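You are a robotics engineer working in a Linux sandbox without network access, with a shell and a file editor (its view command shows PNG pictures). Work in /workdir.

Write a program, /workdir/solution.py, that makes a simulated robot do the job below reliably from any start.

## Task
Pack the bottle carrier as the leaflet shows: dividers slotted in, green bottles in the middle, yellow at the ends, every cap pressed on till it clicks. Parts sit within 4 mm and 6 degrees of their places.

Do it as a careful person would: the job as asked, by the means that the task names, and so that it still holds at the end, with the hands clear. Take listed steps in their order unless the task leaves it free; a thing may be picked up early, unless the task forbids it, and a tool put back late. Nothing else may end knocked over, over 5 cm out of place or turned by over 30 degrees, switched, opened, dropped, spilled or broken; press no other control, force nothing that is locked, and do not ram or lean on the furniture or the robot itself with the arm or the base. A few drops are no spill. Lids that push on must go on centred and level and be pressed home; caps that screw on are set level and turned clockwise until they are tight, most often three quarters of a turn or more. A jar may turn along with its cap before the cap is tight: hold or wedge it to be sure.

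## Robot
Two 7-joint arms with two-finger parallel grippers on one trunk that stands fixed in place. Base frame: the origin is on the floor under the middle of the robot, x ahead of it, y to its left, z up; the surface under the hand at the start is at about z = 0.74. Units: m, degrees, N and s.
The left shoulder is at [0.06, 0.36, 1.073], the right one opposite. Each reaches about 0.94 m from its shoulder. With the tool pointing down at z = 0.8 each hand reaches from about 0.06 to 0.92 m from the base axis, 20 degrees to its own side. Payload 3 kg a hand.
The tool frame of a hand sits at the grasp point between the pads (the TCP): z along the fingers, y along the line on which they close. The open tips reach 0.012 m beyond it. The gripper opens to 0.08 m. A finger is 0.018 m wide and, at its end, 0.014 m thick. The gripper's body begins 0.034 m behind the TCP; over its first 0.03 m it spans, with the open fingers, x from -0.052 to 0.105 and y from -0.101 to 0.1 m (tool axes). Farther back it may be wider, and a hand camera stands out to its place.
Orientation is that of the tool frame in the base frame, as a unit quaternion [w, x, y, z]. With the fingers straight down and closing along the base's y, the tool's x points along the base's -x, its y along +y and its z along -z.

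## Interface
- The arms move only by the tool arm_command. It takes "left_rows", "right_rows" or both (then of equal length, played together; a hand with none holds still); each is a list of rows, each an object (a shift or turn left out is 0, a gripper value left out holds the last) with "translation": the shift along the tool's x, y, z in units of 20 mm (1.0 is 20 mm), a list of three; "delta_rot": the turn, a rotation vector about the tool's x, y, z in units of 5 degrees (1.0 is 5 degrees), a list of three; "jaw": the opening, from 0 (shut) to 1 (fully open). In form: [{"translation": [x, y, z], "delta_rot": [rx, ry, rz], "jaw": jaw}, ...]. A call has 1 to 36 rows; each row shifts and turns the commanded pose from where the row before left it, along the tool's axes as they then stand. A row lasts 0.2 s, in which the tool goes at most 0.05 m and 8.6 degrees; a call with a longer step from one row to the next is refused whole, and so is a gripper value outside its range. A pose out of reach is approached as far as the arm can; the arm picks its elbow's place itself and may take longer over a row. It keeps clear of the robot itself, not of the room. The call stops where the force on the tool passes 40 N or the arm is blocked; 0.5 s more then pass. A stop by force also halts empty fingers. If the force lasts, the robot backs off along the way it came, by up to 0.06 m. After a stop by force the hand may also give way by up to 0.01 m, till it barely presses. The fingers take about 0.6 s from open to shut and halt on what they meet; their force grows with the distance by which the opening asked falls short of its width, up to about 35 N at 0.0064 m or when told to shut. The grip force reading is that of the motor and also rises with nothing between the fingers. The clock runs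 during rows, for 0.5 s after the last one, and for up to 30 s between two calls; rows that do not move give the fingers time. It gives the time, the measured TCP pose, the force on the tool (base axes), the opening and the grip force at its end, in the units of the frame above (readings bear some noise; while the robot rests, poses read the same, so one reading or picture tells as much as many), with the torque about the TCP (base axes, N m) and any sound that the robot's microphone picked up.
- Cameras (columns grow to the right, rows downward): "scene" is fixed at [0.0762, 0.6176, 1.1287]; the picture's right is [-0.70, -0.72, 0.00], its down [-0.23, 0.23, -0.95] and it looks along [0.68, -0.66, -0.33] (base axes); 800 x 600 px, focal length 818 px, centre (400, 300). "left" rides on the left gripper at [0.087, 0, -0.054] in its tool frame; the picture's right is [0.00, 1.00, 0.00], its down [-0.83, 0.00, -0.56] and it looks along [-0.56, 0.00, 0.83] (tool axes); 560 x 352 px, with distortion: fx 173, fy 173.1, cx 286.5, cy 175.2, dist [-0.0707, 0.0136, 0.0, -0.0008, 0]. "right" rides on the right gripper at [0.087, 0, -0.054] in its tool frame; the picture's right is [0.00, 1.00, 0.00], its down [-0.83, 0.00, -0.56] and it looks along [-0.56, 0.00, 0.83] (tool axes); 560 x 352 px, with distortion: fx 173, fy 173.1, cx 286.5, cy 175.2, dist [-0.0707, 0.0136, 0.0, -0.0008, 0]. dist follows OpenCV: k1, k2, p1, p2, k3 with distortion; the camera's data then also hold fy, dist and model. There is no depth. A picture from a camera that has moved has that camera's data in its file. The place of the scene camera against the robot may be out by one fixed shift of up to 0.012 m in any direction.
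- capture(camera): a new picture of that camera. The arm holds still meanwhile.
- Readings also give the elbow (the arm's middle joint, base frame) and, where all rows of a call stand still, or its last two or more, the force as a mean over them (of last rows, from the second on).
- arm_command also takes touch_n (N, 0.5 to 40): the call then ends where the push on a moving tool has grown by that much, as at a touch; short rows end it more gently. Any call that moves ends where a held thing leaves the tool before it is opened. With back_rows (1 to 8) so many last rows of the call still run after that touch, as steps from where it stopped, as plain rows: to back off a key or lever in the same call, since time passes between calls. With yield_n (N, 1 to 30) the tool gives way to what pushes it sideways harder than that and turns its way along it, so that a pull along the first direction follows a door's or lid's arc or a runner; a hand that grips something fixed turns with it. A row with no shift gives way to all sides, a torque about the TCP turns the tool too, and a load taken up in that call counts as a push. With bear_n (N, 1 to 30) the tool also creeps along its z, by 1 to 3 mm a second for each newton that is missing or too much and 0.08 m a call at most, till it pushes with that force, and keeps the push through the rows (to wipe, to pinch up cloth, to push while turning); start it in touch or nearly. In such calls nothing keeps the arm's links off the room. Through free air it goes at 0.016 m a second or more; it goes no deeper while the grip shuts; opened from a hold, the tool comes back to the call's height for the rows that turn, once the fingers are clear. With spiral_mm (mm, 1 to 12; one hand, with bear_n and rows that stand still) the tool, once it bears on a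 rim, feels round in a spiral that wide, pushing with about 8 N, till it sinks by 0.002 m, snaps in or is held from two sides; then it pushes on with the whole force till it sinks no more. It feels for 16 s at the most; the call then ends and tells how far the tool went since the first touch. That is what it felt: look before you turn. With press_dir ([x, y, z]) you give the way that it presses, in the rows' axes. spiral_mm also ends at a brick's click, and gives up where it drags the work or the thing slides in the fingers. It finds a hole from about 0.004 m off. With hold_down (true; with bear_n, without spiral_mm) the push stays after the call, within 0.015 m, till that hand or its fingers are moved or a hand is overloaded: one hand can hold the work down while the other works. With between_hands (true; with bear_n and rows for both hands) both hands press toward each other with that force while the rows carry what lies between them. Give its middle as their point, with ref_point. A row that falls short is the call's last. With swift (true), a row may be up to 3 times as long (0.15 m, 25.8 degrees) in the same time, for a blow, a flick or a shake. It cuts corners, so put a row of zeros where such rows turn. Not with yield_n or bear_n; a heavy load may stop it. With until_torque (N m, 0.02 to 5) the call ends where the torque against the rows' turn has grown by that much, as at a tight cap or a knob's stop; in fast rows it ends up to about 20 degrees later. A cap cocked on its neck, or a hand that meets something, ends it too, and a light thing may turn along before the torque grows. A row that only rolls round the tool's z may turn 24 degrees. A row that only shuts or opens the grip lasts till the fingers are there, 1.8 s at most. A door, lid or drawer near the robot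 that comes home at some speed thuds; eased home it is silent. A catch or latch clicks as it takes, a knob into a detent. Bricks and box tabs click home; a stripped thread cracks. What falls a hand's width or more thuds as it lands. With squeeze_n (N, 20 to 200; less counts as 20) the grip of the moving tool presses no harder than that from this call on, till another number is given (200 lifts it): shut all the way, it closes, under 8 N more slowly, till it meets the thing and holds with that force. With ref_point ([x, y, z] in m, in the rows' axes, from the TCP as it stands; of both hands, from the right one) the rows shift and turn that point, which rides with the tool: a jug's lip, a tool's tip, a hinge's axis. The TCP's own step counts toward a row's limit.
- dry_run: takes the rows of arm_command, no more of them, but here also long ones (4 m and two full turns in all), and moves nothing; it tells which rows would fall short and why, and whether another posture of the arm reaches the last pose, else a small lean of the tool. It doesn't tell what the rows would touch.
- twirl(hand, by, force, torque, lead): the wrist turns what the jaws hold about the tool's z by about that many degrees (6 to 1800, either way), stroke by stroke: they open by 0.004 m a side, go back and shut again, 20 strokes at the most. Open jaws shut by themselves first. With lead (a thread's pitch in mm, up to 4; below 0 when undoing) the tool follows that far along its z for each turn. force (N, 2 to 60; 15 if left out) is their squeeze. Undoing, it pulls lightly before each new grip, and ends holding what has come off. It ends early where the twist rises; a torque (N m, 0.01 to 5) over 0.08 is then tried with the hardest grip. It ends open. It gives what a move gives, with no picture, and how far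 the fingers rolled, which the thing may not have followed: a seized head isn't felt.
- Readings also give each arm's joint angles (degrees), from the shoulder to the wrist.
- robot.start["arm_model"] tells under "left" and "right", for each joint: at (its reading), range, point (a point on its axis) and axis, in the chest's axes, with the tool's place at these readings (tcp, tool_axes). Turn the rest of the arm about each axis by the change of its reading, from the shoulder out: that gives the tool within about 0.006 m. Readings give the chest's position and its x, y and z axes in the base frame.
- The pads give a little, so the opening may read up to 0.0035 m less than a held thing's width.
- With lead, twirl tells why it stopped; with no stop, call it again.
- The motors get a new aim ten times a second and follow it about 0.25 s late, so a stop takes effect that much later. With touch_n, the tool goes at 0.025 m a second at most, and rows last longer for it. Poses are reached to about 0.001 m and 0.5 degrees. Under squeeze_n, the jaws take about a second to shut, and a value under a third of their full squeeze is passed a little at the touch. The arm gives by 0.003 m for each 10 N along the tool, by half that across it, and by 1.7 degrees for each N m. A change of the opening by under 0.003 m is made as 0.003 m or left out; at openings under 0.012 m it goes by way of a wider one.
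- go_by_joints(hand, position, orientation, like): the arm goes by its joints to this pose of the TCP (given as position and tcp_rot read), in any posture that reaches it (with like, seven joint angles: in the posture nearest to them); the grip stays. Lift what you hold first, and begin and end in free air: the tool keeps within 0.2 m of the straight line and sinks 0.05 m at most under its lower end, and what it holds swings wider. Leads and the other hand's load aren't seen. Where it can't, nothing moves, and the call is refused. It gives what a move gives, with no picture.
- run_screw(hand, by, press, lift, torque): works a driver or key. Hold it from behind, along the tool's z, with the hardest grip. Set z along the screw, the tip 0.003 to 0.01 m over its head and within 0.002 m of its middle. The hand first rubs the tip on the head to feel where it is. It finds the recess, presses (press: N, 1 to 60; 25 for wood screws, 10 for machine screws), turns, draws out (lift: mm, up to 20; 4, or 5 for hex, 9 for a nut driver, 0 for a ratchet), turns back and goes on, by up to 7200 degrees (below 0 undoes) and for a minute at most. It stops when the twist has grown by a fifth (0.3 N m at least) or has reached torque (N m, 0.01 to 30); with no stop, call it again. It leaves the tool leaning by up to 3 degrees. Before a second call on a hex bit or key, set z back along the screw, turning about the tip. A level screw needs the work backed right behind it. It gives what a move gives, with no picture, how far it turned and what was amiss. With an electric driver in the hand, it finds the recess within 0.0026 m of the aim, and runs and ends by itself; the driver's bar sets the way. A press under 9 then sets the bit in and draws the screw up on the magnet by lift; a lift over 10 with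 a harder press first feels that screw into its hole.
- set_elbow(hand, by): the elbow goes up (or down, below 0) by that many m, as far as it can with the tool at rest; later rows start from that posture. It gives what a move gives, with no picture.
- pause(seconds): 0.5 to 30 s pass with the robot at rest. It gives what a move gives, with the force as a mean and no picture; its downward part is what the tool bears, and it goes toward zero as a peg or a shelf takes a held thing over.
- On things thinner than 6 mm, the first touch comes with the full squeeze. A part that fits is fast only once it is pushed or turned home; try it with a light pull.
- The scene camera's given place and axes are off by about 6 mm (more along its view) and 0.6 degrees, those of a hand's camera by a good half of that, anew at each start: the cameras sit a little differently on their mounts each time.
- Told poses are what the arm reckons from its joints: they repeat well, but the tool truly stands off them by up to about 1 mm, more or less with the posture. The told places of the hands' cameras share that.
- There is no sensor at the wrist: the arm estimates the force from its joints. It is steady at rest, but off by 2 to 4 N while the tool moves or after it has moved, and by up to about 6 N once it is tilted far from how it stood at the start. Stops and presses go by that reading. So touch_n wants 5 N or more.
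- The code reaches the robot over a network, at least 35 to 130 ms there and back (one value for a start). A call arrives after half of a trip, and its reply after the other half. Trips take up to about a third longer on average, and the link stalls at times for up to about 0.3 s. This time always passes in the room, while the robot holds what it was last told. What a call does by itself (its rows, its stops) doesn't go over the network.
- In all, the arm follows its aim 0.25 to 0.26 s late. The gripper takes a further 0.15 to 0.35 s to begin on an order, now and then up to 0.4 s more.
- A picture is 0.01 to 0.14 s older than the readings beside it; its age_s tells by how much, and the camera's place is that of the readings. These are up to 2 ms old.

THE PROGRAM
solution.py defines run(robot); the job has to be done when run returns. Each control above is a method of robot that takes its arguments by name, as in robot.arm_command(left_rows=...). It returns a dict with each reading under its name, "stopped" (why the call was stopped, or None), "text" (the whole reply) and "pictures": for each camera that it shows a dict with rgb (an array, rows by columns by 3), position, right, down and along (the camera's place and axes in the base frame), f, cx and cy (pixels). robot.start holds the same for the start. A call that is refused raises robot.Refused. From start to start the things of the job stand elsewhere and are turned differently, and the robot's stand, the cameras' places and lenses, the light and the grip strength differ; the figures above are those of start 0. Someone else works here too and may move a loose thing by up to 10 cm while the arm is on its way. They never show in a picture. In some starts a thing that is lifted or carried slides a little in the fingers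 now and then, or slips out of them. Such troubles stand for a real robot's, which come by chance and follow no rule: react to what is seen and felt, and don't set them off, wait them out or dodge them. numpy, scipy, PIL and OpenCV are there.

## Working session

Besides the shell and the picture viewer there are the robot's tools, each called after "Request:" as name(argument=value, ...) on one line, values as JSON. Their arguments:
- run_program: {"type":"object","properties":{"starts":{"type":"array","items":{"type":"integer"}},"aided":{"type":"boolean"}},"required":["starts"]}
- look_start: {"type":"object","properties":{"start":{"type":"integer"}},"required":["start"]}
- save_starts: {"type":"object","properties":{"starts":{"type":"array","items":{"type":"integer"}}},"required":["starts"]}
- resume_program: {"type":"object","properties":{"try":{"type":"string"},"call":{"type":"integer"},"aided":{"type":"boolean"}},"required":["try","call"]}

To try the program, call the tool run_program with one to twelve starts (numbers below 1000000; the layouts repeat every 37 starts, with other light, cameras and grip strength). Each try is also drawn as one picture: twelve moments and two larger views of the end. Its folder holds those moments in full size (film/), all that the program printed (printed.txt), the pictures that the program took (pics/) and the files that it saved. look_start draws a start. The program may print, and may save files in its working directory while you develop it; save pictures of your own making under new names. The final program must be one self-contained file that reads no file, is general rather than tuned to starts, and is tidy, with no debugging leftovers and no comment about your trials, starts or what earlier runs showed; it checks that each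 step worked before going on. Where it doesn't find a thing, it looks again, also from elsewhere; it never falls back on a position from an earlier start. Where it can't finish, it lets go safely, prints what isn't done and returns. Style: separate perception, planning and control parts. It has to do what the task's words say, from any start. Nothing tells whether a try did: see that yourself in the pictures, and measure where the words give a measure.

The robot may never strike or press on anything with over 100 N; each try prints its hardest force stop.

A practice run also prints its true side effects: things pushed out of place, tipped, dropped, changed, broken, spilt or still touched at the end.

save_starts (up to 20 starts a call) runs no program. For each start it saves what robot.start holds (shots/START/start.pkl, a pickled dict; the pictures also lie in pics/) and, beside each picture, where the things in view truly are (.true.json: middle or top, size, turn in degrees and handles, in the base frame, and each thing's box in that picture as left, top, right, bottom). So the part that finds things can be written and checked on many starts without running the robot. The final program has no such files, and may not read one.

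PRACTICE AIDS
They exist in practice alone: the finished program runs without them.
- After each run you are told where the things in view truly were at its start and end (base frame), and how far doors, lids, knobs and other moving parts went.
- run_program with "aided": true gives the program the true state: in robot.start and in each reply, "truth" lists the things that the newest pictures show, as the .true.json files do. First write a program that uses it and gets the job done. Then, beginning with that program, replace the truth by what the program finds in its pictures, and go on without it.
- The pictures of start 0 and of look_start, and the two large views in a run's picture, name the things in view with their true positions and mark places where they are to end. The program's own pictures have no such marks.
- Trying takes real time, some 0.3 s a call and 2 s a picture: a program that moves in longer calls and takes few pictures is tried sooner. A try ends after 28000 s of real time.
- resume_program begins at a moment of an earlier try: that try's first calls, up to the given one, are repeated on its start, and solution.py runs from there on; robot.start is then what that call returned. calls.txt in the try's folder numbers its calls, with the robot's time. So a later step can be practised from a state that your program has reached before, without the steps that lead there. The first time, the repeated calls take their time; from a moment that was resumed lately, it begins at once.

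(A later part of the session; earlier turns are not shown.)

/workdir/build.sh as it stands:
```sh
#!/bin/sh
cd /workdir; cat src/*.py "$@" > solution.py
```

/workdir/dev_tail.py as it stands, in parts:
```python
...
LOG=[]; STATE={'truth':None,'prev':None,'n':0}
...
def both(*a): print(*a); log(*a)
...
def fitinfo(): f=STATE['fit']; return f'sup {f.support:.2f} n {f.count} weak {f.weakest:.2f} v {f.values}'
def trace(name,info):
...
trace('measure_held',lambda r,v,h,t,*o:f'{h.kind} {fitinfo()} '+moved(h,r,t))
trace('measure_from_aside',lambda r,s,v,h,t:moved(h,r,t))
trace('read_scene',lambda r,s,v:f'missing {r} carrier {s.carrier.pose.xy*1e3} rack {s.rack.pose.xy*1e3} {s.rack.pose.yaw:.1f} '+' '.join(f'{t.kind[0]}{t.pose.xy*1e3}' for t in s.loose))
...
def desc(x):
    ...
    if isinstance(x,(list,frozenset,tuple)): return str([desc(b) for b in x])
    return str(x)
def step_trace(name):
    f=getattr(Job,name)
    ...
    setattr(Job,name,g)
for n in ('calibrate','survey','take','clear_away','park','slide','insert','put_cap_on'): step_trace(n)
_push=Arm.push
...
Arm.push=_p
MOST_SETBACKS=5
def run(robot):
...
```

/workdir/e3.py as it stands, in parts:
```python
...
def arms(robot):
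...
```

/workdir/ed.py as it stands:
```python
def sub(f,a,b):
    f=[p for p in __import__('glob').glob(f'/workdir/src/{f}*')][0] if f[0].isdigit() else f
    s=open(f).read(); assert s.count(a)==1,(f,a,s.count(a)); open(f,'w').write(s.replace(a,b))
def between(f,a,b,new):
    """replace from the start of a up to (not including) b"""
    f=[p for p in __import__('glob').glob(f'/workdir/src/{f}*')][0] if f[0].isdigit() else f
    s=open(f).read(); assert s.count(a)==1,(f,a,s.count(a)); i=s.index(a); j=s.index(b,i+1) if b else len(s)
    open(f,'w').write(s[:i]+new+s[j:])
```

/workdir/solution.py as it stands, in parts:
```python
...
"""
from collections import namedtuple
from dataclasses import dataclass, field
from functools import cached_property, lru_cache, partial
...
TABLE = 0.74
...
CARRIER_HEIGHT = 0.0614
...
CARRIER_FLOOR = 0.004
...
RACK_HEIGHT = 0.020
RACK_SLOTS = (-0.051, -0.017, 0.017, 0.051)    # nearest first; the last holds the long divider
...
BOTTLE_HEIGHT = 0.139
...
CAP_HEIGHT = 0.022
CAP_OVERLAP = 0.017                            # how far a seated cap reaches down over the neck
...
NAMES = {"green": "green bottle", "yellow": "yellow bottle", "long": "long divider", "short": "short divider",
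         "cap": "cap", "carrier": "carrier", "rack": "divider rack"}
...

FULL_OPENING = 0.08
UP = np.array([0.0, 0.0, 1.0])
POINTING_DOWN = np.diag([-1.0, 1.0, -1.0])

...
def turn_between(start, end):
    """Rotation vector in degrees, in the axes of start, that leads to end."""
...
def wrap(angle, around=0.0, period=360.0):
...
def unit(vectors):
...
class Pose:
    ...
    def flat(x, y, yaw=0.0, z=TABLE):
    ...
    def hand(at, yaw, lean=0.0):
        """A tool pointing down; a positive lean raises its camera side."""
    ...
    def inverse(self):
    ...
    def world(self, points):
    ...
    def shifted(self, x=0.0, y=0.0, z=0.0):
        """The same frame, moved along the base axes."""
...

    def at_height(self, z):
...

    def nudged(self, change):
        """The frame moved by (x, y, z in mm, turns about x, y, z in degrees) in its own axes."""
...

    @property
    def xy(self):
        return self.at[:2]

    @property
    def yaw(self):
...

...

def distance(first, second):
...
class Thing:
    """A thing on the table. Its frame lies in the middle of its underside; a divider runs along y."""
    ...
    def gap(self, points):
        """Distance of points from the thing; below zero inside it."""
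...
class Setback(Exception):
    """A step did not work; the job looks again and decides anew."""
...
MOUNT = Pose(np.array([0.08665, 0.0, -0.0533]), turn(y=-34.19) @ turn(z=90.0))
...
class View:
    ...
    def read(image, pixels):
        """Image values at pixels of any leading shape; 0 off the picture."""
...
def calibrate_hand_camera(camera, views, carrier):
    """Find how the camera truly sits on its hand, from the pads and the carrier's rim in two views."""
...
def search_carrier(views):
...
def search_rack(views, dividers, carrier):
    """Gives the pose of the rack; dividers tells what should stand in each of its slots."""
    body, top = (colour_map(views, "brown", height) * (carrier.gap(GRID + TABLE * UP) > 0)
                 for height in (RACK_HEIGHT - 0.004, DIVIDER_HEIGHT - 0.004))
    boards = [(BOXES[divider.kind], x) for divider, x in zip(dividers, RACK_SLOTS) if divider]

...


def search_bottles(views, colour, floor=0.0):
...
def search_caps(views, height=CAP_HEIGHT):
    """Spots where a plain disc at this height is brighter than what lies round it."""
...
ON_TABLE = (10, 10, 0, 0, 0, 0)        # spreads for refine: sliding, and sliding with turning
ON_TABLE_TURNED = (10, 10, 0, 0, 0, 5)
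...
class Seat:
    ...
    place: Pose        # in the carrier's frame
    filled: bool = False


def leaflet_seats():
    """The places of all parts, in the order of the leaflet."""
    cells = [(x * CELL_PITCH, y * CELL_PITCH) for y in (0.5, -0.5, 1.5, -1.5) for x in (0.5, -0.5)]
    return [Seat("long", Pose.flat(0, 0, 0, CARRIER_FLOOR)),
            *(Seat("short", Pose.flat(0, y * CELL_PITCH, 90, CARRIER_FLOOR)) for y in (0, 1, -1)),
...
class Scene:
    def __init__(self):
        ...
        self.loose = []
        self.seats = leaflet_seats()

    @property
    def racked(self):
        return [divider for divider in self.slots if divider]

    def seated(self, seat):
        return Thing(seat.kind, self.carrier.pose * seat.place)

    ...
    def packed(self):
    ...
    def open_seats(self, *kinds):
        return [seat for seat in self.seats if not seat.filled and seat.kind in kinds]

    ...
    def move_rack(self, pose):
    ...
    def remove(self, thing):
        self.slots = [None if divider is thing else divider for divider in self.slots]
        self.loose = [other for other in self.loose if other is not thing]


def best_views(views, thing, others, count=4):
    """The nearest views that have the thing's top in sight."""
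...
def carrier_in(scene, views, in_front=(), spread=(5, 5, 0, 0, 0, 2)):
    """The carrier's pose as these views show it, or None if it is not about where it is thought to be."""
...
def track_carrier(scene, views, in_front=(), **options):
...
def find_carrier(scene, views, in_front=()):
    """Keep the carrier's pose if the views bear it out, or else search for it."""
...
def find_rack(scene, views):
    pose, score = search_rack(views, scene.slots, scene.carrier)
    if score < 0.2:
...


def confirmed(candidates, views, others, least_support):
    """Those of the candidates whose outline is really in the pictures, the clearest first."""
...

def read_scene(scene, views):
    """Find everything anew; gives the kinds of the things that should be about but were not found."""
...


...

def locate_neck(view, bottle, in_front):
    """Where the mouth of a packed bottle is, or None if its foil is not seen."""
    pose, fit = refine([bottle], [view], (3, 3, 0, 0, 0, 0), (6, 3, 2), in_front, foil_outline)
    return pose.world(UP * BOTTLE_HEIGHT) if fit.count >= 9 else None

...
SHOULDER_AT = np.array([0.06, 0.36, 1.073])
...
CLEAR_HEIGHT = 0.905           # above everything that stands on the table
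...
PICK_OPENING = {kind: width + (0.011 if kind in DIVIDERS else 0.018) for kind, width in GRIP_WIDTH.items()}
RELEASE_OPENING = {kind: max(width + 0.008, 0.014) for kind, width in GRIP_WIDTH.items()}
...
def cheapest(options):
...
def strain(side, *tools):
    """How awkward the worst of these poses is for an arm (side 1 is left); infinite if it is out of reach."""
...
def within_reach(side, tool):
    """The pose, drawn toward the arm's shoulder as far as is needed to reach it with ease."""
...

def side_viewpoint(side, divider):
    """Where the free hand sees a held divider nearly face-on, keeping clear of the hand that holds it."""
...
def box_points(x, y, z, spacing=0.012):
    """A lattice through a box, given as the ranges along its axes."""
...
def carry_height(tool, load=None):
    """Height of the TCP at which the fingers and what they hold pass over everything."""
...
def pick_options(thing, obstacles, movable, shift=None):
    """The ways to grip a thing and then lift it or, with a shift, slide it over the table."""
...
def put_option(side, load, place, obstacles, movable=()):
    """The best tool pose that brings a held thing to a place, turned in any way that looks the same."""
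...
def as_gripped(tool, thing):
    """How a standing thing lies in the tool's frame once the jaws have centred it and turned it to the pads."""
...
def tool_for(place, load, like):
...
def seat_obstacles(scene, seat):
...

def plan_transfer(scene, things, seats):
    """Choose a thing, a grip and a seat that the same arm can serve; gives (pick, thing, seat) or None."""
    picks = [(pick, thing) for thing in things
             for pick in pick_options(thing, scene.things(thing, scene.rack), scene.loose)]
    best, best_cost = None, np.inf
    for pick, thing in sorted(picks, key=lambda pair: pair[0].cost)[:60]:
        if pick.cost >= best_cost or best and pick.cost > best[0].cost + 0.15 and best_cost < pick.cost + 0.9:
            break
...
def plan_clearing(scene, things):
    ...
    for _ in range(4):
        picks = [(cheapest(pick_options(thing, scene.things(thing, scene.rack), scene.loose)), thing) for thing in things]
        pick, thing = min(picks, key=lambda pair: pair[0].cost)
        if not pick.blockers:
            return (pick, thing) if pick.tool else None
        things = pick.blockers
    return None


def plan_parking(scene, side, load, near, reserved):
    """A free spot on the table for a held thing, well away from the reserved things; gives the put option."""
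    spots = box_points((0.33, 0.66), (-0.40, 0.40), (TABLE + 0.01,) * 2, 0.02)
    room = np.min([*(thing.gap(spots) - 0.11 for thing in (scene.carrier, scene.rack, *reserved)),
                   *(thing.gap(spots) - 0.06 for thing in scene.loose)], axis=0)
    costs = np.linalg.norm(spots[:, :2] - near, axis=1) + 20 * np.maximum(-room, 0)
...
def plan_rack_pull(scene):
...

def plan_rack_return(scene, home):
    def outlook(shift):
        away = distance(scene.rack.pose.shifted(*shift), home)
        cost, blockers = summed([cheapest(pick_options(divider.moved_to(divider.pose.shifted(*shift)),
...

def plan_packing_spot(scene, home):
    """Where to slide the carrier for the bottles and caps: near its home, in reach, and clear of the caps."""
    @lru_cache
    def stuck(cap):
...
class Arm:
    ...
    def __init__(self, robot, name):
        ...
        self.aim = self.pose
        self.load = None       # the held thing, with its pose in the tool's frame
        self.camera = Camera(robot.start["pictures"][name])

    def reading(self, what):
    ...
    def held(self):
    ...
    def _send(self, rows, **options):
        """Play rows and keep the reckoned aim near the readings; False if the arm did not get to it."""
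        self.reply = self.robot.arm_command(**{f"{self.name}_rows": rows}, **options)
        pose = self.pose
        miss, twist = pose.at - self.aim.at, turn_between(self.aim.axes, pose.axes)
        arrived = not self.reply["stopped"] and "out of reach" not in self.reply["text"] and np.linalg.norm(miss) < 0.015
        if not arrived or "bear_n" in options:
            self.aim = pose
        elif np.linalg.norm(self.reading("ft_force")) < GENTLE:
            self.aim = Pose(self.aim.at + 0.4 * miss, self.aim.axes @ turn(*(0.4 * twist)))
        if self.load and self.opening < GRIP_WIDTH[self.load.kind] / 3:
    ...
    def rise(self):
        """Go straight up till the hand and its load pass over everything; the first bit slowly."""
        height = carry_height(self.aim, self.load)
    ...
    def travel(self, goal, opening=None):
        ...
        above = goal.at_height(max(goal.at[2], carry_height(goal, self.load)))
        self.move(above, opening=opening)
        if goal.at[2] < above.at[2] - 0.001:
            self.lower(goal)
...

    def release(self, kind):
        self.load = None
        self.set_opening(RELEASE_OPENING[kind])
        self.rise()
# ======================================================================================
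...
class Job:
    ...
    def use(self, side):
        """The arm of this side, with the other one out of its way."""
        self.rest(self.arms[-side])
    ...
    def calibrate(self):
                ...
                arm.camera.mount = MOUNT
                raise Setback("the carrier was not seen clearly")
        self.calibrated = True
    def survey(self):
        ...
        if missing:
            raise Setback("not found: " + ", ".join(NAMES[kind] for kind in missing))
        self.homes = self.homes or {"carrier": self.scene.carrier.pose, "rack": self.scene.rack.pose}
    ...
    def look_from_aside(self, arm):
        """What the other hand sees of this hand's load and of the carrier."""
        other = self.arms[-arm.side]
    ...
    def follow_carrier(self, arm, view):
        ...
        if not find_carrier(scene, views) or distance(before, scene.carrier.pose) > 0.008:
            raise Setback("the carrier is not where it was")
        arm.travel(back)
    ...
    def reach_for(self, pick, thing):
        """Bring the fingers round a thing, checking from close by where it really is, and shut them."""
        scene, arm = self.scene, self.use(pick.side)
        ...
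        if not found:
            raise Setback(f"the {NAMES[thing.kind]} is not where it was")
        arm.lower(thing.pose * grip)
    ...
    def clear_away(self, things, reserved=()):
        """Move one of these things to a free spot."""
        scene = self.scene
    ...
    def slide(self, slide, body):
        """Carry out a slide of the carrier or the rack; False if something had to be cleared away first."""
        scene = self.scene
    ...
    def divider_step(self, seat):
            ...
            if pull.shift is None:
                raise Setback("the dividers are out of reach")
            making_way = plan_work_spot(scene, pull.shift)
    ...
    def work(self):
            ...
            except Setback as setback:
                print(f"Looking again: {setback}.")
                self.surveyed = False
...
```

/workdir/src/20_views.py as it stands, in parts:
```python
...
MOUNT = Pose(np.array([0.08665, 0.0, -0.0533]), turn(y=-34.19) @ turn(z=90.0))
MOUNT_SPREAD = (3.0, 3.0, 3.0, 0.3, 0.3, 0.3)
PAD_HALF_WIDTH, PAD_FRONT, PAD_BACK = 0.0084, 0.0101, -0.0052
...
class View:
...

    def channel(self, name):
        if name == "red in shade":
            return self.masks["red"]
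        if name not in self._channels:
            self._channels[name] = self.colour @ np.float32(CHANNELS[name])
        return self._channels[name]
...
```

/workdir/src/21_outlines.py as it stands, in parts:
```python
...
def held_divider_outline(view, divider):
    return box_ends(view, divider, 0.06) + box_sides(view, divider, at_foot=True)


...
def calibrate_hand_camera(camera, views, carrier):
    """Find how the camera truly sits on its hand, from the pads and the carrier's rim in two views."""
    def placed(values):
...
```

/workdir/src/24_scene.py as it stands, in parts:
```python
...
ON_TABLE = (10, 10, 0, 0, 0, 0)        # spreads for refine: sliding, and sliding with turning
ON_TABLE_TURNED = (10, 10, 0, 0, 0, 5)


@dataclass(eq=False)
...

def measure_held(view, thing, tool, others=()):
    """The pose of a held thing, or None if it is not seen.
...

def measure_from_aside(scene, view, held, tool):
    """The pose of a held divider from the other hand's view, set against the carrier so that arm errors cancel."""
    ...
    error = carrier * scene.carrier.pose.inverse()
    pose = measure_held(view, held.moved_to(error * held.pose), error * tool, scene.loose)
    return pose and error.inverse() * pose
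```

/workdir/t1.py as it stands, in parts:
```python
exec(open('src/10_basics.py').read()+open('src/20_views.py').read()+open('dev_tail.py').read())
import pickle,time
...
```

```bash
cd /workdir && python3 - <<'EOF'
from ed import *
sub('20','MOUNT_SPREAD = (3.0, 3.0, 3.0, 0.3, 0.3, 0.3)','MOUNT_SPREAD = (3.0, 3.0, 3.0, 0.6, 0.6, 0.6)')
sub('20','''    def channel(self, name):
        if name == "red in shade":
            return self.masks["red"]
''','''    def channel(self, name):
        """One of the mixes or, for "red hue" and the like, a mask, which does not fade in the shade."""
        if name.endswith(" hue"):
            return self.masks[name.removesuffix(" hue")]
''')
sub('21','"red in shade"','"red hue"')
sub('21','''    return box_ends(view, divider, 0.06) + box_sides(view, divider, at_foot=True)
''','''    curves = box_ends(view, divider, 0.06) + box_sides(view, divider, at_foot=True)
    return curves + [curve._replace(channel="brown hue") for curve in curves]
''')
sub('21','from the pads and the carrier\'s rim in two views."""','from the pads and the carrier\'s rim in several views."""')
between('24','def measure_held(','def measure_from_aside','''def measure_held(view, thing, tool, doubted, others=()):
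    """The pose of a held thing, or None if it is not seen.

    The jaws leave it free only to slide along the pads and to turn about the line on which they close.
    Unless its pose is doubted, it counts as having slipped only where that explains the picture clearly better.
    """
    grip, board = thing.pose.local(tool.at), thing.kind in DIVIDERS
    along, about = np.eye(3)[[1, 0] if board else [0, 1]]

    def attempt(slide, sink, angle, play=(8, 8, 10), reaches=(7, 4, 3)):
        axes = turn(*(angle * about))
        start = thing.pose * Pose(grip - axes @ grip + 1e-3 * (slide * along - sink * UP), axes)
        spread = (*(play[0] * along + 0.5 * about + play[1] * UP), *(play[2] * about))
        return refine([thing.moved_to(start)], [view], spread, reaches, others, HELD_OUTLINES[thing.kind])

    pose, fit = attempt(0, 0, 0, (2, 0.7, 0.3), (4, 3))
    if fit.support < 0.9 or doubted:
        starts = [(0, 0, 0)] if fit.support > 0.6 else product((0, -12, 12, -24, 24) if board else (0, -6, 6),
                                                               (0, 7), (0, -10, 10))
        slipped, better = max((attempt(*start) for start in starts), key=lambda result: result[1].count)
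        if better.count > (1.05 if doubted else 1.2) * fit.count and better.support > 0.72:
            return slipped
    return pose if fit.support > 0.6 else None


''')
sub('24','def measure_from_aside(scene, view, held, tool):','def measure_from_aside(scene, view, held, tool, doubted):')
sub('24','error * tool, scene.loose)','error * tool, doubted, scene.loose)')
EOF
cat > t26b.py <<'EOF'
test(lambda v,t,tool,o:measure_held(v,t,tool,False,o),'trust')
test(lambda v,t,tool,o:measure_held(v,t,tool,True,o),'doubt',True)
EOF
(python3 t26.py div > tmp/div.txt 2>&1 & (python3 t26.py cap > tmp/cap.txt 2>&1;  python3 t26.py bottle > tmp/bot.txt 2>&1); wait); grep -v "^    " tmp/div.txt tmp/cap.txt tmp/bot.txt; grep -h "^    " tmp/cap.txt tmp/div.txt | grep none
```

```text
tmp/div.txt:63
tmp/div.txt:trust none none 2 rms [0.34 1.13 0.58 0.08] tilt>2.5: 0 pos>3: 2 0.09s
tmp/div.txt:trust small none 20 rms [0.3  1.4  1.01 1.68] tilt>2.5: 9 pos>3: 4 0.62s
tmp/div.txt:trust big none 21 rms [0.3  1.3  1.03 0.98] tilt>2.5: 2 pos>3: 3 0.83s
tmp/div.txt:doubt none none 4 rms [0.34 1.15 0.58 0.12] tilt>2.5: 0 pos>3: 2 0.10s
tmp/div.txt:doubt small none 21 rms [0.3  1.24 0.94 0.97] tilt>2.5: 2 pos>3: 3 0.60s
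tmp/div.txt:doubt big none 20 rms [0.3  1.25 0.95 0.67] tilt>2.5: 0 pos>3: 3 0.82s
tmp/cap.txt:61
tmp/cap.txt:trust none none 1 rms [0.48 0.44 0.49 0.08] tilt>2.5: 0 pos>3: 0 0.03s
tmp/cap.txt:trust small none 3 rms [1.4  0.45 1.45 2.46] tilt>2.5: 15 pos>3: 3 0.17s
tmp/cap.txt:trust big none 4 rms [1.28 0.44 1.38 2.33] tilt>2.5: 4 pos>3: 3 0.25s
tmp/cap.txt:doubt none none 1 rms [0.5  0.46 0.51 0.16] tilt>2.5: 0 pos>3: 0 0.03s
tmp/cap.txt:doubt small none 3 rms [0.68 0.44 0.65 0.87] tilt>2.5: 3 pos>3: 0 0.17s
tmp/cap.txt:doubt big none 5 rms [0.78 0.44 0.86 0.93] tilt>2.5: 2 pos>3: 1 0.28s
tmp/bot.txt:146
tmp/bot.txt:trust none none 5 rms [0.74 0.48 0.41 0.12] tilt>2.5: 0 pos>3: 0 0.05s
tmp/bot.txt:trust small none 21 rms [2.06 0.47 1.4  1.44] tilt>2.5: 19 pos>3: 20 0.32s
tmp/bot.txt:trust big none 20 rms [1.24 0.45 1.46 0.88] tilt>2.5: 3 pos>3: 8 0.36s
tmp/bot.txt:doubt none none 4 rms [0.77 0.48 0.5  0.27] tilt>2.5: 0 pos>3: 0 0.05s
tmp/bot.txt:doubt small none 21 rms [1.48 0.47 1.27 1.05] tilt>2.5: 6 pos>3: 8 0.37s
tmp/bot.txt:doubt big none 19 rms [1.28 0.49 1.53 0.95] tilt>2.5: 4 pos>3: 11 0.38s
```

```bash
cd /workdir && python3 - <<'EOF'
from ed import *
sub('24','''        if better.count > (1.05 if doubted else 1.2) * fit.count and better.support > 0.72:
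            return slipped
    return pose if fit.support > 0.6 else None''','''        if better.count > (1.05 if doubted else 1.2) * fit.count and better.support > LEAST_HELD_SUPPORT[thing.kind]:
            return slipped
    return pose if fit.support > 0.55 else None''')
sub('24','''ON_TABLE_TURNED = (10, 10, 0, 0, 0, 5)
''','''ON_TABLE_TURNED = (10, 10, 0, 0, 0, 5)
LEAST_HELD_SUPPORT = {"cap": 0.72, **dict.fromkeys((*BOTTLES, *DIVIDERS), 0.5)}
''')
EOF
(python3 t26.py div > tmp/div.txt 2>&1 & python3 t26.py bottle > tmp/bot.txt 2>&1; wait); grep -v "^    " tmp/div.txt tmp/bot.txt; grep -h "^    " tmp/bot.txt tmp/div.txt | head -30
```

```text
tmp/div.txt:63
tmp/div.txt:trust none none 0 rms [0.33 1.12 0.58 0.08] tilt>2.5: 0 pos>3: 2 0.10s
tmp/div.txt:trust small none 1 rms [0.28 1.27 0.92 1.49] tilt>2.5: 10 pos>3: 4 0.74s
tmp/div.txt:trust big none 1 rms [0.28 1.19 0.97 0.85] tilt>2.5: 2 pos>3: 3 0.93s
tmp/div.txt:doubt none none 0 rms [0.33 1.14 0.63 0.29] tilt>2.5: 0 pos>3: 2 0.12s
tmp/div.txt:doubt small none 0 rms [0.28 1.13 0.9  0.89] tilt>2.5: 2 pos>3: 3 0.67s
tmp/div.txt:doubt big none 0 rms [0.29 1.18 0.92 0.67] tilt>2.5: 0 pos>3: 3 0.94s
tmp/bot.txt:146
tmp/bot.txt:trust none none 2 rms [0.74 0.48 0.41 0.12] tilt>2.5: 0 pos>3: 0 0.06s
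tmp/bot.txt:trust small none 3 rms [2.05 0.49 1.42 1.44] tilt>2.5: 22 pos>3: 24 0.39s
tmp/bot.txt:trust big none 1 rms [1.28 0.47 1.54 0.88] tilt>2.5: 3 pos>3: 11 0.41s
tmp/bot.txt:doubt none none 1 rms [1.28 0.48 0.52 0.49] tilt>2.5: 1 pos>3: 1 0.06s
tmp/bot.txt:doubt small none 0 rms [1.38 0.49 1.23 1.01] tilt>2.5: 5 pos>3: 9 0.40s
tmp/bot.txt:doubt big none 0 rms [1.61 0.49 1.38 0.95] tilt>2.5: 4 pos>3: 11 0.41s
     none 020_start10 41 [-12.22  -0.24  -0.95   4.87]
     small 019_start7 54 [ 3.46 -0.86  3.18  2.23]
     small 019_start7 56 [ 4.26 -1.49  2.71  3.18]
     small 020_start4 53 [5.26 0.34 2.76 4.26]
     small 020_start6 45 [5.52 0.36 3.56 4.51]
     small 020_start12 43 [ 4.43 -0.21  2.53  3.37]
     small 020_start12 47 [ 4.29 -0.19  3.3   4.23]
     big 019_start7 54 [ 3.04 -0.87  2.96  1.92]
     big 019_start7 56 [ 5.13 -1.48  4.31  4.57]
     big 020_start1 50 [-1.97  0.2   6.1   0.19]
     big 020_start1 54 [1.64 0.33 3.06 2.71]
     big 020_start6 45 [5.62 0.36 3.61 4.59]
     big 020_start10 41 [-12.08  -0.23  -0.79   4.7 ]
     big 020_start12 43 [-2.29 -0.2   3.72  0.66]
     big 020_start15 68 [-2.93  0.45  5.18  1.7 ]
     small 019_start5 37 [ 0.17  1.29 -0.32  3.53]
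     small 020_start9 45 [ 0.06 -1.08  1.9   3.23]
```

```bash
cd /workdir && python3 - <<'EOF'
from ed import *
# ---- scene
sub('24','''    filled: bool = False
''','''    filled: bool = False
    clicked: bool = False

    @property
    def done(self):
        return self.filled and (self.clicked or self.kind != "cap")
''')
sub('24','''        self.seats = leaflet_seats()

    @property
    def racked(self):
        return [divider for divider in self.slots if divider]
''','''        self.seats = leaflet_seats()
        self.failed_picks = []

    @property
    def racked(self):
        """The dividers that are not in the carrier yet; they leave the rack from its far end."""
        return self.slots[:len(self.open_seats(*DIVIDERS))]
''')
sub('24','''        self.slots = [None if divider is thing else divider for divider in self.slots]
''','')
sub('24','search_rack(views, scene.slots, scene.carrier)','search_rack(views, scene.racked, scene.carrier)')
sub('22','''for divider, x in zip(dividers, RACK_SLOTS) if divider]''','''for divider, x in zip(dividers, RACK_SLOTS)]''')
sub('22','dividers tells what should stand in each of its slots.','dividers tells what should stand in its slots.')
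between('24','def read_scene(','def locate_neck','''def seen_in_seat(scene, seat, views):
    """Whether the top of a bottle or a cap shows at its place in the carrier."""
    thing = scene.seated(seat)
    _, fit = refine([thing], best_views(views, thing, []), (2, 2, 0, 0, 0, 0), (4, 3, 2),
                    outline=cap_outline if seat.kind == "cap" else foil_outline)
    return fit.support > 0.5 and fit.count >= 14


def read_scene(scene, views):
    """Find everything anew; gives the kinds of the things that should be about but were not found."""
    scene.loose = []
    missing = [] if find_carrier(scene, views) else ["carrier"]
    for kind in (*BOTTLES, "cap"):
        seats, others = scene.open_seats(kind), [scene.carrier, *scene.packed, *scene.loose]
        if not seats:
            continue
        spots = search_caps(views) if kind == "cap" else search_bottles(views, kind)
        candidates = [Thing(kind, pose) for pose, _ in spots if all(other.gap(pose.at + 0.01 * UP) > 0 for other in others)]
        found = confirmed(candidates[:len(seats) + 8], views, others, 0.45)[:len(seats)]
        if len(found) < len(seats) and scene.open_seats()[0].kind == kind:
            for seat in seats:
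                seat.filled = seen_in_seat(scene, seat, views)
        scene.loose += found
        missing += [kind] * (len(scene.open_seats(kind)) - len(found))
    return missing + ([] if find_rack(scene, views) else ["rack"])


def locate(scene, thing, views):
    """Correct the pose of a thing from close views; False if it is not about where it was.

    A divider may have slid along its slot. Its top hardly shows against the rack, so its ends have to bear it out.
    """
    others, board = scene.things(thing, scene.rack, *scene.racked), thing.kind in DIVIDERS
    for slide in (0, -12, 12, -24, 24) if board else (0,):
        start = thing.moved_to(thing.pose.nudged((0, slide, 0, 0, 0, 0)))
        pose, fit = refine([start], views, ON_TABLE_TURNED if board else ON_TABLE, (9, 5, 3), others)
        if board:
            _, fit = refine([thing.moved_to(pose)], views[:1], (0.5, 0.5, 0, 0, 0, 0), (3,), others, box_ends)
        if fit.support > 0.55 and fit.count >= 5:
            thing.pose = pose
            return True
    return False


''')
sub('24','''        return [seat for seat in self.seats if not seat.filled and seat.kind in kinds]''','''        return [seat for seat in self.seats if not seat.filled and seat.kind in (kinds or NAMES)]''')
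sub('24','''(3, 3, 0, 0, 0, 0), (6, 3, 2), in_front, foil_outline)
    return pose.world(UP * BOTTLE_HEIGHT) if fit.count >= 9 else None''','''(4, 4, 0, 0, 0, 0), (8, 4, 2), in_front, foil_outline)
    return pose.world(UP * BOTTLE_HEIGHT) if fit.count >= 8 else None''')

# ---- planning
sub('30','''def side_viewpoint(''','''def drawn_in(side, tool):
    """The pose, drawn toward the arm's shoulder to where the wrist can turn freely."""
    inward = (SHOULDER_AT * [1, side, 1] - tool.at) * [1, 1, 0]
    return tool.shifted(*(unit(inward) * max(np.linalg.norm(inward) - 0.5, 0.0)))


def side_viewpoint(''')
sub('30','''def plan_transfer(scene, things, seats):
    """Choose a thing, a grip and a seat that the same arm can serve; gives (pick, thing, seat) or None."""
    picks = [(pick, thing) for thing in things
             for pick in pick_options(thing, scene.things(thing, scene.rack), scene.loose)]
    best, best_cost = None, np.inf
    for pick, thing in sorted(picks, key=lambda pair: pair[0].cost)[:60]:
''','''def ranked_picks(scene, things):
    """All ways to pick up one of the things, as (pick, thing), best first; those like a failed one cost more."""
    def penalty(pick):
        return 0.5 * sum(failed.side == pick.side and distance(failed.tool, pick.tool) < 0.015
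                         and np.linalg.norm(turn_between(failed.tool.axes, pick.tool.axes)) < 25
                         for failed in scene.failed_picks)

    picks = [(pick._replace(cost=pick.cost + penalty(pick)), thing) for thing in things
             for pick in pick_options(thing, scene.things(thing, scene.rack), scene.loose)]
    return sorted(picks, key=lambda pair: pair[0].cost)


def plan_transfer(scene, things, seats):
    """Choose a thing, a grip and a seat that the same arm can serve; gives (pick, thing, seat) or None."""
    best, best_cost = None, np.inf
    for pick, thing in ranked_picks(scene, things)[:60]:
''')
sub('30','''        picks = [(cheapest(pick_options(thing, scene.things(thing, scene.rack), scene.loose)), thing) for thing in things]
        pick, thing = min(picks, key=lambda pair: pair[0].cost)
        if not pick.blockers:
            return (pick, thing) if pick.tool else None
        things = pick.blockers
''','''        best = next(iter(ranked_picks(scene, things)), None)
        if best is None or not best[0].blockers:
            return best
        things = best[0].blockers
''')
sub('30','''def plan_parking(scene, side, load, near, reserved):
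    """A free spot on the table for a held thing, well away from the reserved things; gives the put option."""
    spots = box_points((0.33, 0.66), (-0.40, 0.40), (TABLE + 0.01,) * 2, 0.02)
    room = np.min([*(thing.gap(spots) - 0.11 for thing in (scene.carrier, scene.rack, *reserved)),''','''def plan_parking(scene, side, load, near, reserved):
    """A free spot on the table for a held thing, well away from the reserved things; gives the put option."""
    home = scene.carrier.moved_to(scene.homes["carrier"])
    spots = box_points((0.33, 0.66), home.pose.at[1] + np.array([-0.36, 0.36]), (TABLE + 0.01,) * 2, 0.02)
    room = np.min([*(thing.gap(spots) - 0.11 for thing in (home, scene.carrier, scene.rack, *reserved)),''')
sub('24','''        self.failed_picks = []
''','''        self.homes = {}        # where the carrier and the rack stood at first
        self.failed_picks = []
''')
sub('30','''def plan_rack_return(scene, home):
    def outlook(shift):
        away = distance(scene.rack.pose.shifted(*shift), home)''','''def plan_rack_return(scene):
    """Where to slide the rack so that it is near its home and its last divider can still be taken."""
    def outlook(shift):
        away = distance(scene.rack.pose.shifted(*shift), scene.homes["rack"])''')
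sub('30','''def plan_packing_spot(scene, home):
    """Where to slide the carrier for the bottles and caps: near its home, in reach, and clear of the caps."""
''','''def plan_packing_spot(scene):
    """Where to slide the carrier for the bottles and caps: near its home, in reach, and clear of the caps."""
    home = scene.homes["carrier"]

''')

# ---- control
sub('40','''        self.load = None       # the held thing, with its pose in the tool's frame
''','''        self.load = None       # the held thing, with its pose in the tool's frame
        self.clicks = 0
''')
sub('40','''    @property
    def heard_click(self):
        return any(sound in str(self.reply.get("heard")) for sound in ("snap", "click"))

''','')
sub('40','''        self.reply = self.robot.arm_command(**{f"{self.name}_rows": rows}, **options)
        pose = self.pose
''','''        try:
            self.reply = self.robot.arm_command(**{f"{self.name}_rows": rows}, **options)
        except self.robot.Refused as refusal:
            self.aim = self.pose
            raise Setback(f"a move of the {self.name} arm was refused: {refusal}") from refusal
        self.clicks += any(sound in str(self.reply.get("heard")) for sound in ("snap", "click"))
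        pose = self.pose
''')
sub('40','if not arrived or "bear_n" in options:','if not arrived:')
sub('40','''        self.move(above, opening=opening)
''','''        direct = strain(self.side, *self._path(self.aim, above, TRAVEL_STEP)) < np.inf
        detour = [] if direct else [drawn_in(self.side, pose) for pose in (self.aim, above)]
        self.move(*detour, above, opening=opening)
''')
sub('40','''        """Go straight up till the hand and its load pass over everything; the first bit slowly."""''','''        """Go straight up till the hand and its load pass over everything."""''')
EOF
cat > src/50_job.py <<'EOF'


# ======================================================================================
# The job
# ======================================================================================

PATIENCE = 45          # steps in a row that may add nothing to the carrier; a setback counts as five
HOVER = 0.042          # of the TCP over a cap or a neck when its place is measured
REST = (0.42, 0.42, 1.15)
# Viewpoints of the left hand (x, y, z, yaw); those of the right hand are their mirror images.
VIEWPOINTS = ((0.68, 0.03, 1.02, 0), (0.74, 0.20, 1.03, 0), (0.70, 0.40, 1.03, 0), (0.42, 0.33, 1.05, 0))
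MORE_VIEWPOINTS = ((0.52, 0.10, 1.00, 0), (0.72, 0.14, 0.98, -90), (0.76, 0.32, 0.98, -70), (0.56, 0.36, 0.98, 40))
# Where to aim, in mm beside the place that is seen, each time a part has not gone in.
INSERT_OFFSETS = ((0, 0), (0, 0), (1.5, 0), (-1.5, 0), (0, 2), (0, -2))
CAP_OFFSETS = ((0, 0), (1.2, 0), (-1.2, 0), (0, 1.2), (0, -1.2), (2.4, 0), (-2.4, 0))


class Job:
    def __init__(self, robot):
        self.arms = {arm.side: arm for arm in (Arm(robot, "left"), Arm(robot, "right"))}
        self.scene = Scene()
        self.calibrated = self.surveyed = self.inspected = False
        self.rack_pulled = self.rack_returned = self.carrier_returned = False

    # ---- Looking

    def rest(self, arm):
        goal = Pose.hand(np.multiply(REST, (1, arm.side, 1)), 0)
        if np.linalg.norm(arm.aim.at - goal.at) > 0.02:
            arm.travel(goal)

    def use(self, side):
        """The arm of this side, with the other one out of its way."""
        self.rest(self.arms[-side])
        return self.arms[side]

    def look_from(self, side, pose):
        arm = self.use(side)
        arm.travel(within_reach(side, pose))
        return arm.look()

    def look_round(self, viewpoints, sides=(1, -1)):
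        return [self.look_from(side, Pose.hand((x, side * y, z), side * yaw))
                for side in sides for x, y, z, yaw in viewpoints]

    def look_at_carrier(self, side, height):
        """Two views from above, at right angles to each other."""
        return [self.look_from(side, Pose.hand(self.scene.carrier.pose.at + offset, yaw).at_height(height))
                for offset, yaw in (((0.06, 0, 0), 0), ((0, -0.02 * side, 0), -90 * side))]

    def look_from_aside(self, arm):
        """What the other hand sees of this hand's load and of the carrier."""
        other = self.arms[-arm.side]
        other.travel(side_viewpoint(other.side, arm.held), FULL_OPENING)
        return other.look()

    def calibrate(self):
        carrier = self.scene.carrier
        views = [arm.look() for arm in self.arms.values()]
        if search_carrier(views)[1] < 0.2:
            views += self.look_round(VIEWPOINTS[:2])
        carrier.pose = search_carrier(views)[0]
        for side, arm in self.arms.items():
            views = self.look_at_carrier(side, 0.965)
            carrier.pose = search_carrier(views)[0]
            carrier.pose, fit = calibrate_hand_camera(arm.camera, views + self.look_round(VIEWPOINTS, [side]), carrier)
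            if fit.support < 0.8:
                arm.camera.mount = MOUNT
                raise Setback("the carrier was not seen clearly")
        self.calibrated = True

    def survey(self):
        scene = self.scene
        views = self.look_round(VIEWPOINTS)
        missing = read_scene(scene, views)
        if missing:
            missing = read_scene(scene, views + self.look_round(MORE_VIEWPOINTS))
        if missing:
            raise Setback("not found: " + ", ".join(NAMES[kind] for kind in missing))
        scene.homes = scene.homes or {"carrier": scene.carrier.pose, "rack": scene.rack.pose}
        self.surveyed = True

    def find_carrier_again(self, arm):
        """Look for the carrier from further away; the work cannot go on as planned if it has moved much."""
        scene, before = self.scene, self.scene.carrier.pose
        views = [self.look_from(arm.side, Pose.hand(before.at + offset, 0).at_height(1.08))
                 for offset in ((0.08, 0, 0), (0.04, 0.14 * arm.side, 0))]
        if not find_carrier(scene, views) or distance(before, scene.carrier.pose) > 0.008:
            raise Setback("the carrier is not where it was")

    def follow_carrier(self, arm, view):
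        """Correct the carrier's pose, from this view if it bears out what is known."""
        scene, back = self.scene, arm.aim
        pose = carrier_in(scene, [view], [arm.held] if arm.load else [])
        if pose and distance(pose, scene.carrier.pose) < 0.004:
            scene.carrier.pose = pose
        else:
            self.find_carrier_again(arm)
            arm.travel(back)

    def check_load(self, arm, view, doubted):
        """Correct how the load lies in the hand."""
        if arm.load.kind in DIVIDERS:
            pose = measure_from_aside(self.scene, self.look_from_aside(arm), arm.held, arm.pose, doubted)
        else:
            pose = measure_held(view, arm.held, arm.pose, doubted)
        if pose:
            arm.load.pose = arm.pose.inverse() * pose

    def inspect(self):
        """Make sure that the carrier stands packed, with a cap over every cell."""
        scene = self.scene
        views = self.look_at_carrier(1 if scene.carrier.pose.at[1] > 0 else -1, 1.04)
        if not find_carrier(scene, views):
            raise Setback("the carrier is not where it was")
        for seat in scene.seats:
            if seat.kind == "cap" and not seen_in_seat(scene, seat, views):
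                seat.filled = False
        if scene.open_seats():
            raise Setback("a cap is not seen on its bottle")
        self.inspected = True

    # ---- Taking, putting down and sliding

    def reach_for(self, pick, thing):
        """Bring the fingers round a thing, checking from close by where it really is, and shut them."""
        scene, arm = self.scene, self.use(pick.side)
        grip = thing.pose.inverse() * pick.tool
        scene.failed_picks.append(pick)
        views = []
        if thing.kind in DIVIDERS:
            views.append(self.look_from(arm.side, Pose.hand(thing.pose.at, wrap(thing.pose.yaw, 0, 180))
                                        .at_height(CLEAR_HEIGHT + 0.02)))
        arm.travel(pick.tool.at_height(carry_height(pick.tool)), PICK_OPENING[thing.kind])
        views.append(arm.look())
        found = track_carrier(scene, views) if thing is scene.carrier else locate(scene, thing, views)
        if found and thing.kind == "cap":
            arm.lower((thing.pose * grip).at_height(TABLE + CAP_HEIGHT + HOVER))
            found = locate(scene, thing, [arm.look()])
        if not found:
            raise Setback(f"the {NAMES[thing.kind]} is not where it was")
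        arm.lower(thing.pose * grip)
        arm.grip(thing.kind)
        scene.failed_picks.pop()
        return arm

    def take(self, pick, thing):
        arm = self.reach_for(pick, thing)
        arm.load = as_gripped(arm.pose, thing)
        self.scene.remove(thing)
        arm.rise()
        return arm

    def put_down(self, arm, reserved=()):
        """Put the load on a free spot of the table, or a divider back into the rack."""
        scene, kind = self.scene, arm.load.kind
        if kind in DIVIDERS:
            thing, clearance = scene.racked[-1], RACK_HEIGHT
            put = put_option(arm.side, arm.load, thing.pose, scene.loose)
        else:
            thing, clearance = None, 0.015
            put = plan_parking(scene, arm.side, arm.load, arm.pose.xy, reserved)
        if put.tool is None:
            raise Setback(f"there is no free spot for the {NAMES[kind]}")
        self.use(arm.side).travel(put.tool.shifted(z=clearance))
        if arm.push(put.tool, GENTLE) > 0.012:
            raise Setback(f"something is in the way of the {NAMES[kind]}")
        if thing is None:
            thing = Thing(kind, Pose.flat(*arm.held.pose.xy))
            scene.loose.append(thing)
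        arm.release(kind)
        if kind not in DIVIDERS and not locate(scene, thing, [arm.look()]):
            raise Setback(f"the {NAMES[kind]} does not stand where it was put")

    def clear_away(self, things, reserved=()):
        """Move one of these things to a free spot."""
        plan = plan_clearing(self.scene, things)
        if plan is None:
            raise Setback("a part cannot be gripped where it is")
        self.put_down(self.take(*plan), reserved)

    def slide(self, slide, body):
        """Carry out a slide of the carrier or the rack; False if something had to be cleared away first."""
        scene = self.scene
        if slide.blockers:
            self.clear_away(slide.blockers, [body.moved_to(body.pose.shifted(*slide.shift))])
            return False
        if slide.handle is None:
            return True
        arm = self.reach_for(slide.pick, slide.handle)
        start = arm.pose.at
        arm.try_move(arm.aim.shifted(*slide.shift), step=SLOW_STEP, touch_n=2 * GENTLE)
        moved = body.pose.shifted(*((arm.pose.at - start) * [1, 1, 0]))
        arm.release(slide.handle.kind)
        if body is scene.carrier:
            body.pose = moved
            self.follow_carrier(arm, arm.look())
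        else:
            scene.move_rack(moved)
        if np.linalg.norm(arm.pose.xy - (start + slide.shift)[:2]) > 0.01:
            raise Setback(f"the {NAMES[body.kind]} did not slide all the way")
        return True

    # ---- Putting parts in

    def insert(self, arm, seat, tool):
        """Lower a divider into its slots or a bottle into its cell; False if it does not go in."""
        depth, board = CARRIER_HEIGHT - CARRIER_FLOOR, seat.kind in DIVIDERS
        for tries, offset in enumerate(INSERT_OFFSETS):
            arm.travel(tool.shifted(z=depth + 0.05) if board else tool.at_height(carry_height(tool, arm.load)))
            view = arm.look()
            self.follow_carrier(arm, view)
            self.check_load(arm, view, doubted=tries > 0)
            tool = tool_for(self.scene.seated(seat).pose.nudged((*offset, 0, 0, 0, 0)), arm.load, tool)
            if not arm.try_move(tool.at_height(arm.aim.at[2]), tool.shifted(z=depth + 0.01), touch_n=GENTLE):
                continue
            arm.settle(tool.shifted(z=depth + 0.004), 0.0004 if board else 0.001)
            left = arm.push(tool, GENTLE)
            if 0.003 < left < 0.02:
                left = arm.push(tool, 2 * GENTLE)
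            if left < 0.007:
                seat.filled = True
                arm.release(seat.kind)
                return True
        return False

    def put_cap_on(self, arm, seat, tool):
        """Set a cap on its neck, let go, and press it home; False if it does not go over the neck."""
        clicks = arm.clicks
        for tries, offset in enumerate(CAP_OFFSETS):
            bottle = Thing("green", self.scene.seated(seat).pose.at_height(TABLE + CARRIER_FLOOR))
            arm.travel(tool_for(Pose(bottle.pose.world(UP * BOTTLE_HEIGHT)), arm.load, tool)
                       .at_height(TABLE + CARRIER_FLOOR + BOTTLE_HEIGHT + HOVER))
            view = arm.look()
            self.check_load(arm, view, doubted=tries > 0)
            mouth = locate_neck(view, bottle, [arm.held])
            if mouth is None:
                self.find_carrier_again(arm)
                continue
            tool = tool_for(Pose(mouth), arm.load, tool).nudged((*offset, 0, 0, 0, 0))
            arm.settle(tool.shifted(z=0.003))
            home = tool.shifted(z=-CAP_OVERLAP)
            left = arm.push(home, GENTLE)
            if 0.004 < left < 0.012:
                left = arm.push(home, 2 * GENTLE)
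            if left < 0.005:
                seat.filled, seat.clicked = True, arm.clicks > clicks
                arm.release("cap")
                self.press_home(arm, seat, mouth)
                return True
        return False

    def press_home(self, arm, seat, place):
        """Press on the top of a cap with the shut fingertips till it clicks."""
        cap = self.scene.seated(seat)
        tool = Pose.hand((*place[:2], cap.pose.at[2] + CAP_HEIGHT + FINGERTIP), arm.aim.yaw)
        clicks = arm.clicks
        arm.shut_empty()
        for force in (FIRM, FIRM + 5):
            arm.travel(tool.shifted(z=0.006))
            left = arm.push(tool, force, 0.02)
            seat.clicked |= arm.clicks > clicks
            arm.rise()
            if left < -0.004:
                seat.filled = seat.clicked = False
                raise Setback("a cap is not on its bottle")
            if seat.clicked:
                return
        raise Setback("a cap does not click")

    def deliver(self, arm, seat):
        """Bring the load to its seat; where that fails, put it down so that it can be gripped anew."""
        kind = arm.load.kind
        put = put_option(arm.side, arm.load, self.scene.seated(seat).pose, seat_obstacles(self.scene, seat))
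        if put.tool is None or not (self.put_cap_on if kind == "cap" else self.insert)(arm, seat, put.tool):
            raise Setback(f"the {NAMES[kind]} does not go to its place")

    def transfer(self, things, seats):
        plan = plan_transfer(self.scene, things, seats)
        if plan is None:
            return self.clear_away(things)
        pick, thing, seat = plan
        if pick.blockers:
            return self.clear_away(pick.blockers, [thing])
        self.deliver(self.take(pick, thing), seat)

    # ---- The order of the work

    def divider_step(self, seat):
        """The rack is pulled within reach if need be, and pushed back before its last divider is taken."""
        scene = self.scene
        if not self.rack_pulled:
            pull = plan_rack_pull(scene)
            if pull.shift is None:
                raise Setback("the dividers are out of reach")
            making_way = plan_work_spot(scene, pull.shift)
            if making_way.handle:
                self.slide(making_way, scene.carrier)
            else:
                self.rack_pulled = self.slide(pull, scene.rack)
        elif len(scene.racked) == 1 and not self.rack_returned:
            self.rack_returned = self.slide(plan_rack_return(scene), scene.rack)
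        else:
            self.transfer(scene.racked[-1:], [seat])

    def step(self):
        """Do the next thing that is due."""
        scene = self.scene
        seat = next(iter(scene.open_seats()), None)
        unclicked = next((seat for seat in scene.seats if not seat.done), None)
        holder = next((arm for arm in self.arms.values() if arm.load), None)
        if not self.calibrated:
            self.calibrate()
        elif holder:
            self.put_down(holder)
        elif not self.surveyed:
            self.survey()
        elif seat and seat.kind in DIVIDERS:
            self.divider_step(seat)
        elif not self.carrier_returned:
            self.carrier_returned = self.slide(plan_packing_spot(scene), scene.carrier)
        elif seat:
            self.transfer([thing for thing in scene.loose if thing.kind == seat.kind], scene.open_seats(seat.kind))
        elif unclicked:
            place = scene.seated(unclicked).pose.at
            self.press_home(self.use(1 if place[1] > 0 else -1), unclicked, place)
        else:
            self.inspect()

    def work(self):
        best, patience = 0, PATIENCE
        while not self.inspected and patience > 0:
            try:
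                self.step()
                patience -= 1
            except Setback as setback:
                print(f"Looking again: {setback}.")
                self.surveyed = False
                patience -= 5
            done = sum(seat.done for seat in self.scene.seats)
            if done > best:
                best, patience = done, PATIENCE

    def finish(self):
        """Let go of whatever is held, take the hands away, and tell how the job stands."""
        for arm in self.arms.values():
            with suppress(Setback):
                if arm.load:
                    self.put_down(arm)
            with suppress(Setback):
                if arm.load:
                    arm.let_down()
                self.rest(arm)
        left = Counter(NAMES[seat.kind] for seat in self.scene.seats if not seat.done)
        if left:
            print("Not done: " + ", ".join(f"{count} x {name}" for name, count in left.items()) + ".")
        else:
            print("The carrier is packed." if self.inspected else "Not done: the last check of the packed carrier.")


def run(robot):
    job = Job(robot)
    try:
        job.work()
    finally:
        job.finish()
EOF
python3 - <<'EOF'
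import os; os.chdir('/workdir')
from ed import *
sub('10','from collections import namedtuple\n','from collections import Counter, namedtuple\nfrom contextlib import suppress\n')
sub('10','FULL_OPENING = 0.08\n','FULL_OPENING = 0.08\nFINGERTIP = 0.011                              # how far the tips reach beyond the TCP\n')
sub('40','''    def release(self, kind):
        self.load = None
        self.set_opening(RELEASE_OPENING[kind])
        self.rise()''','''    def shut_empty(self):
        self.set_opening(0.0)
        if self.opening > 0.005:
            self.set_opening(FULL_OPENING)
            raise Setback(f"something stayed between the fingers of the {self.name} hand")

    def release(self, kind):
        self.load = None
        self.set_opening(RELEASE_OPENING[kind])
        self.rise()

    def let_down(self):
        """Lower the load where it is until something bears it, and let go."""
        self.try_move(self.aim.at_height(TABLE), step=SLOW_STEP, touch_n=GENTLE)
        self.release(self.load.kind)
''')
sub('dev_tail.py',"trace('measure_from_aside',lambda r,s,v,h,t:moved(h,r,t))","trace('measure_from_aside',lambda r,s,v,h,t,d:moved(h,r,t))\ntrace('seen_in_seat',lambda r,s,seat,v:f'{desc(seat)} {r} {fitinfo()}')")
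sub('dev_tail.py',"'clear_away','park','slide','insert','put_cap_on')","'clear_away','put_down','slide','insert','put_cap_on','press_home','inspect','deliver')")
sub('dev_tail.py',"    return str(x)\n","    if isinstance(x,Pose): return f'yaw {x.yaw:.0f} lean {180-x.tilt:.0f}'\n    return str(x)\n")
between('dev_tail.py','MOST_SETBACKS=5',None,'''PATIENCE=25
def run(robot):
    job=Job(robot)
    try:
        try: job.work()
        finally: job.finish()
    except Exception: both(traceback.format_exc())
    finally:
        both('calls',STATE['n'],'looks',len(LOG)); pickle.dump(LOG,open('log.pkl','wb'))
''')
EOF
./build.sh dev_tail.py && python3 -m pyflakes solution.py 2>&1 | head; python3 -c "import ast;ast.parse(open('/workdir/solution.py').read())"; python3 --version
```

```text
python3.13: No module named pyflakes
Python 3.13.15
```

```bash
cd /workdir && python3 - <<'EOF'
from ed import *
sub('50','''        elif holder:
            self.put_down(holder)
''','''        elif holder and self.second_try:
            seat, self.second_try = self.second_try, None
            self.deliver(holder, seat)
        elif holder:
            self.put_down(holder)
''')
sub('50','''        self.deliver(self.take(pick, thing), seat)
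''','''        self.second_try = seat
        self.deliver(self.take(pick, thing), seat)
''')
sub('50','''        self.put_down(self.take(*plan), reserved)
''','''        self.second_try = None
        self.put_down(self.take(*plan), reserved)
''')
sub('50','''        self.rack_pulled = self.rack_returned = self.carrier_returned = False
''','''        self.rack_pulled = self.rack_returned = self.carrier_returned = False
        self.second_try = None         # the seat that a held part is brought to once more after a setback
''')
sub('50','''        """Bring the load to its seat; where that fails, put it down so that it can be gripped anew."""
''','')
EOF
./build.sh dev_tail.py
cat > ck.py <<'EOF'
"""summary of tries from their logs"""
import sys,glob,re,os
for d in sorted(sum((glob.glob('runs/'+a) for a in sys.argv[1:]),[]),key=lambda d:(d[:8],int(d.split('start')[1]))):
    print('==',d[5:],' / '.join(l.strip()[:150] for l in open(d+'/printed.txt') if not l.startswith('Looking again')))
EOF
```

```text
(no output)
```

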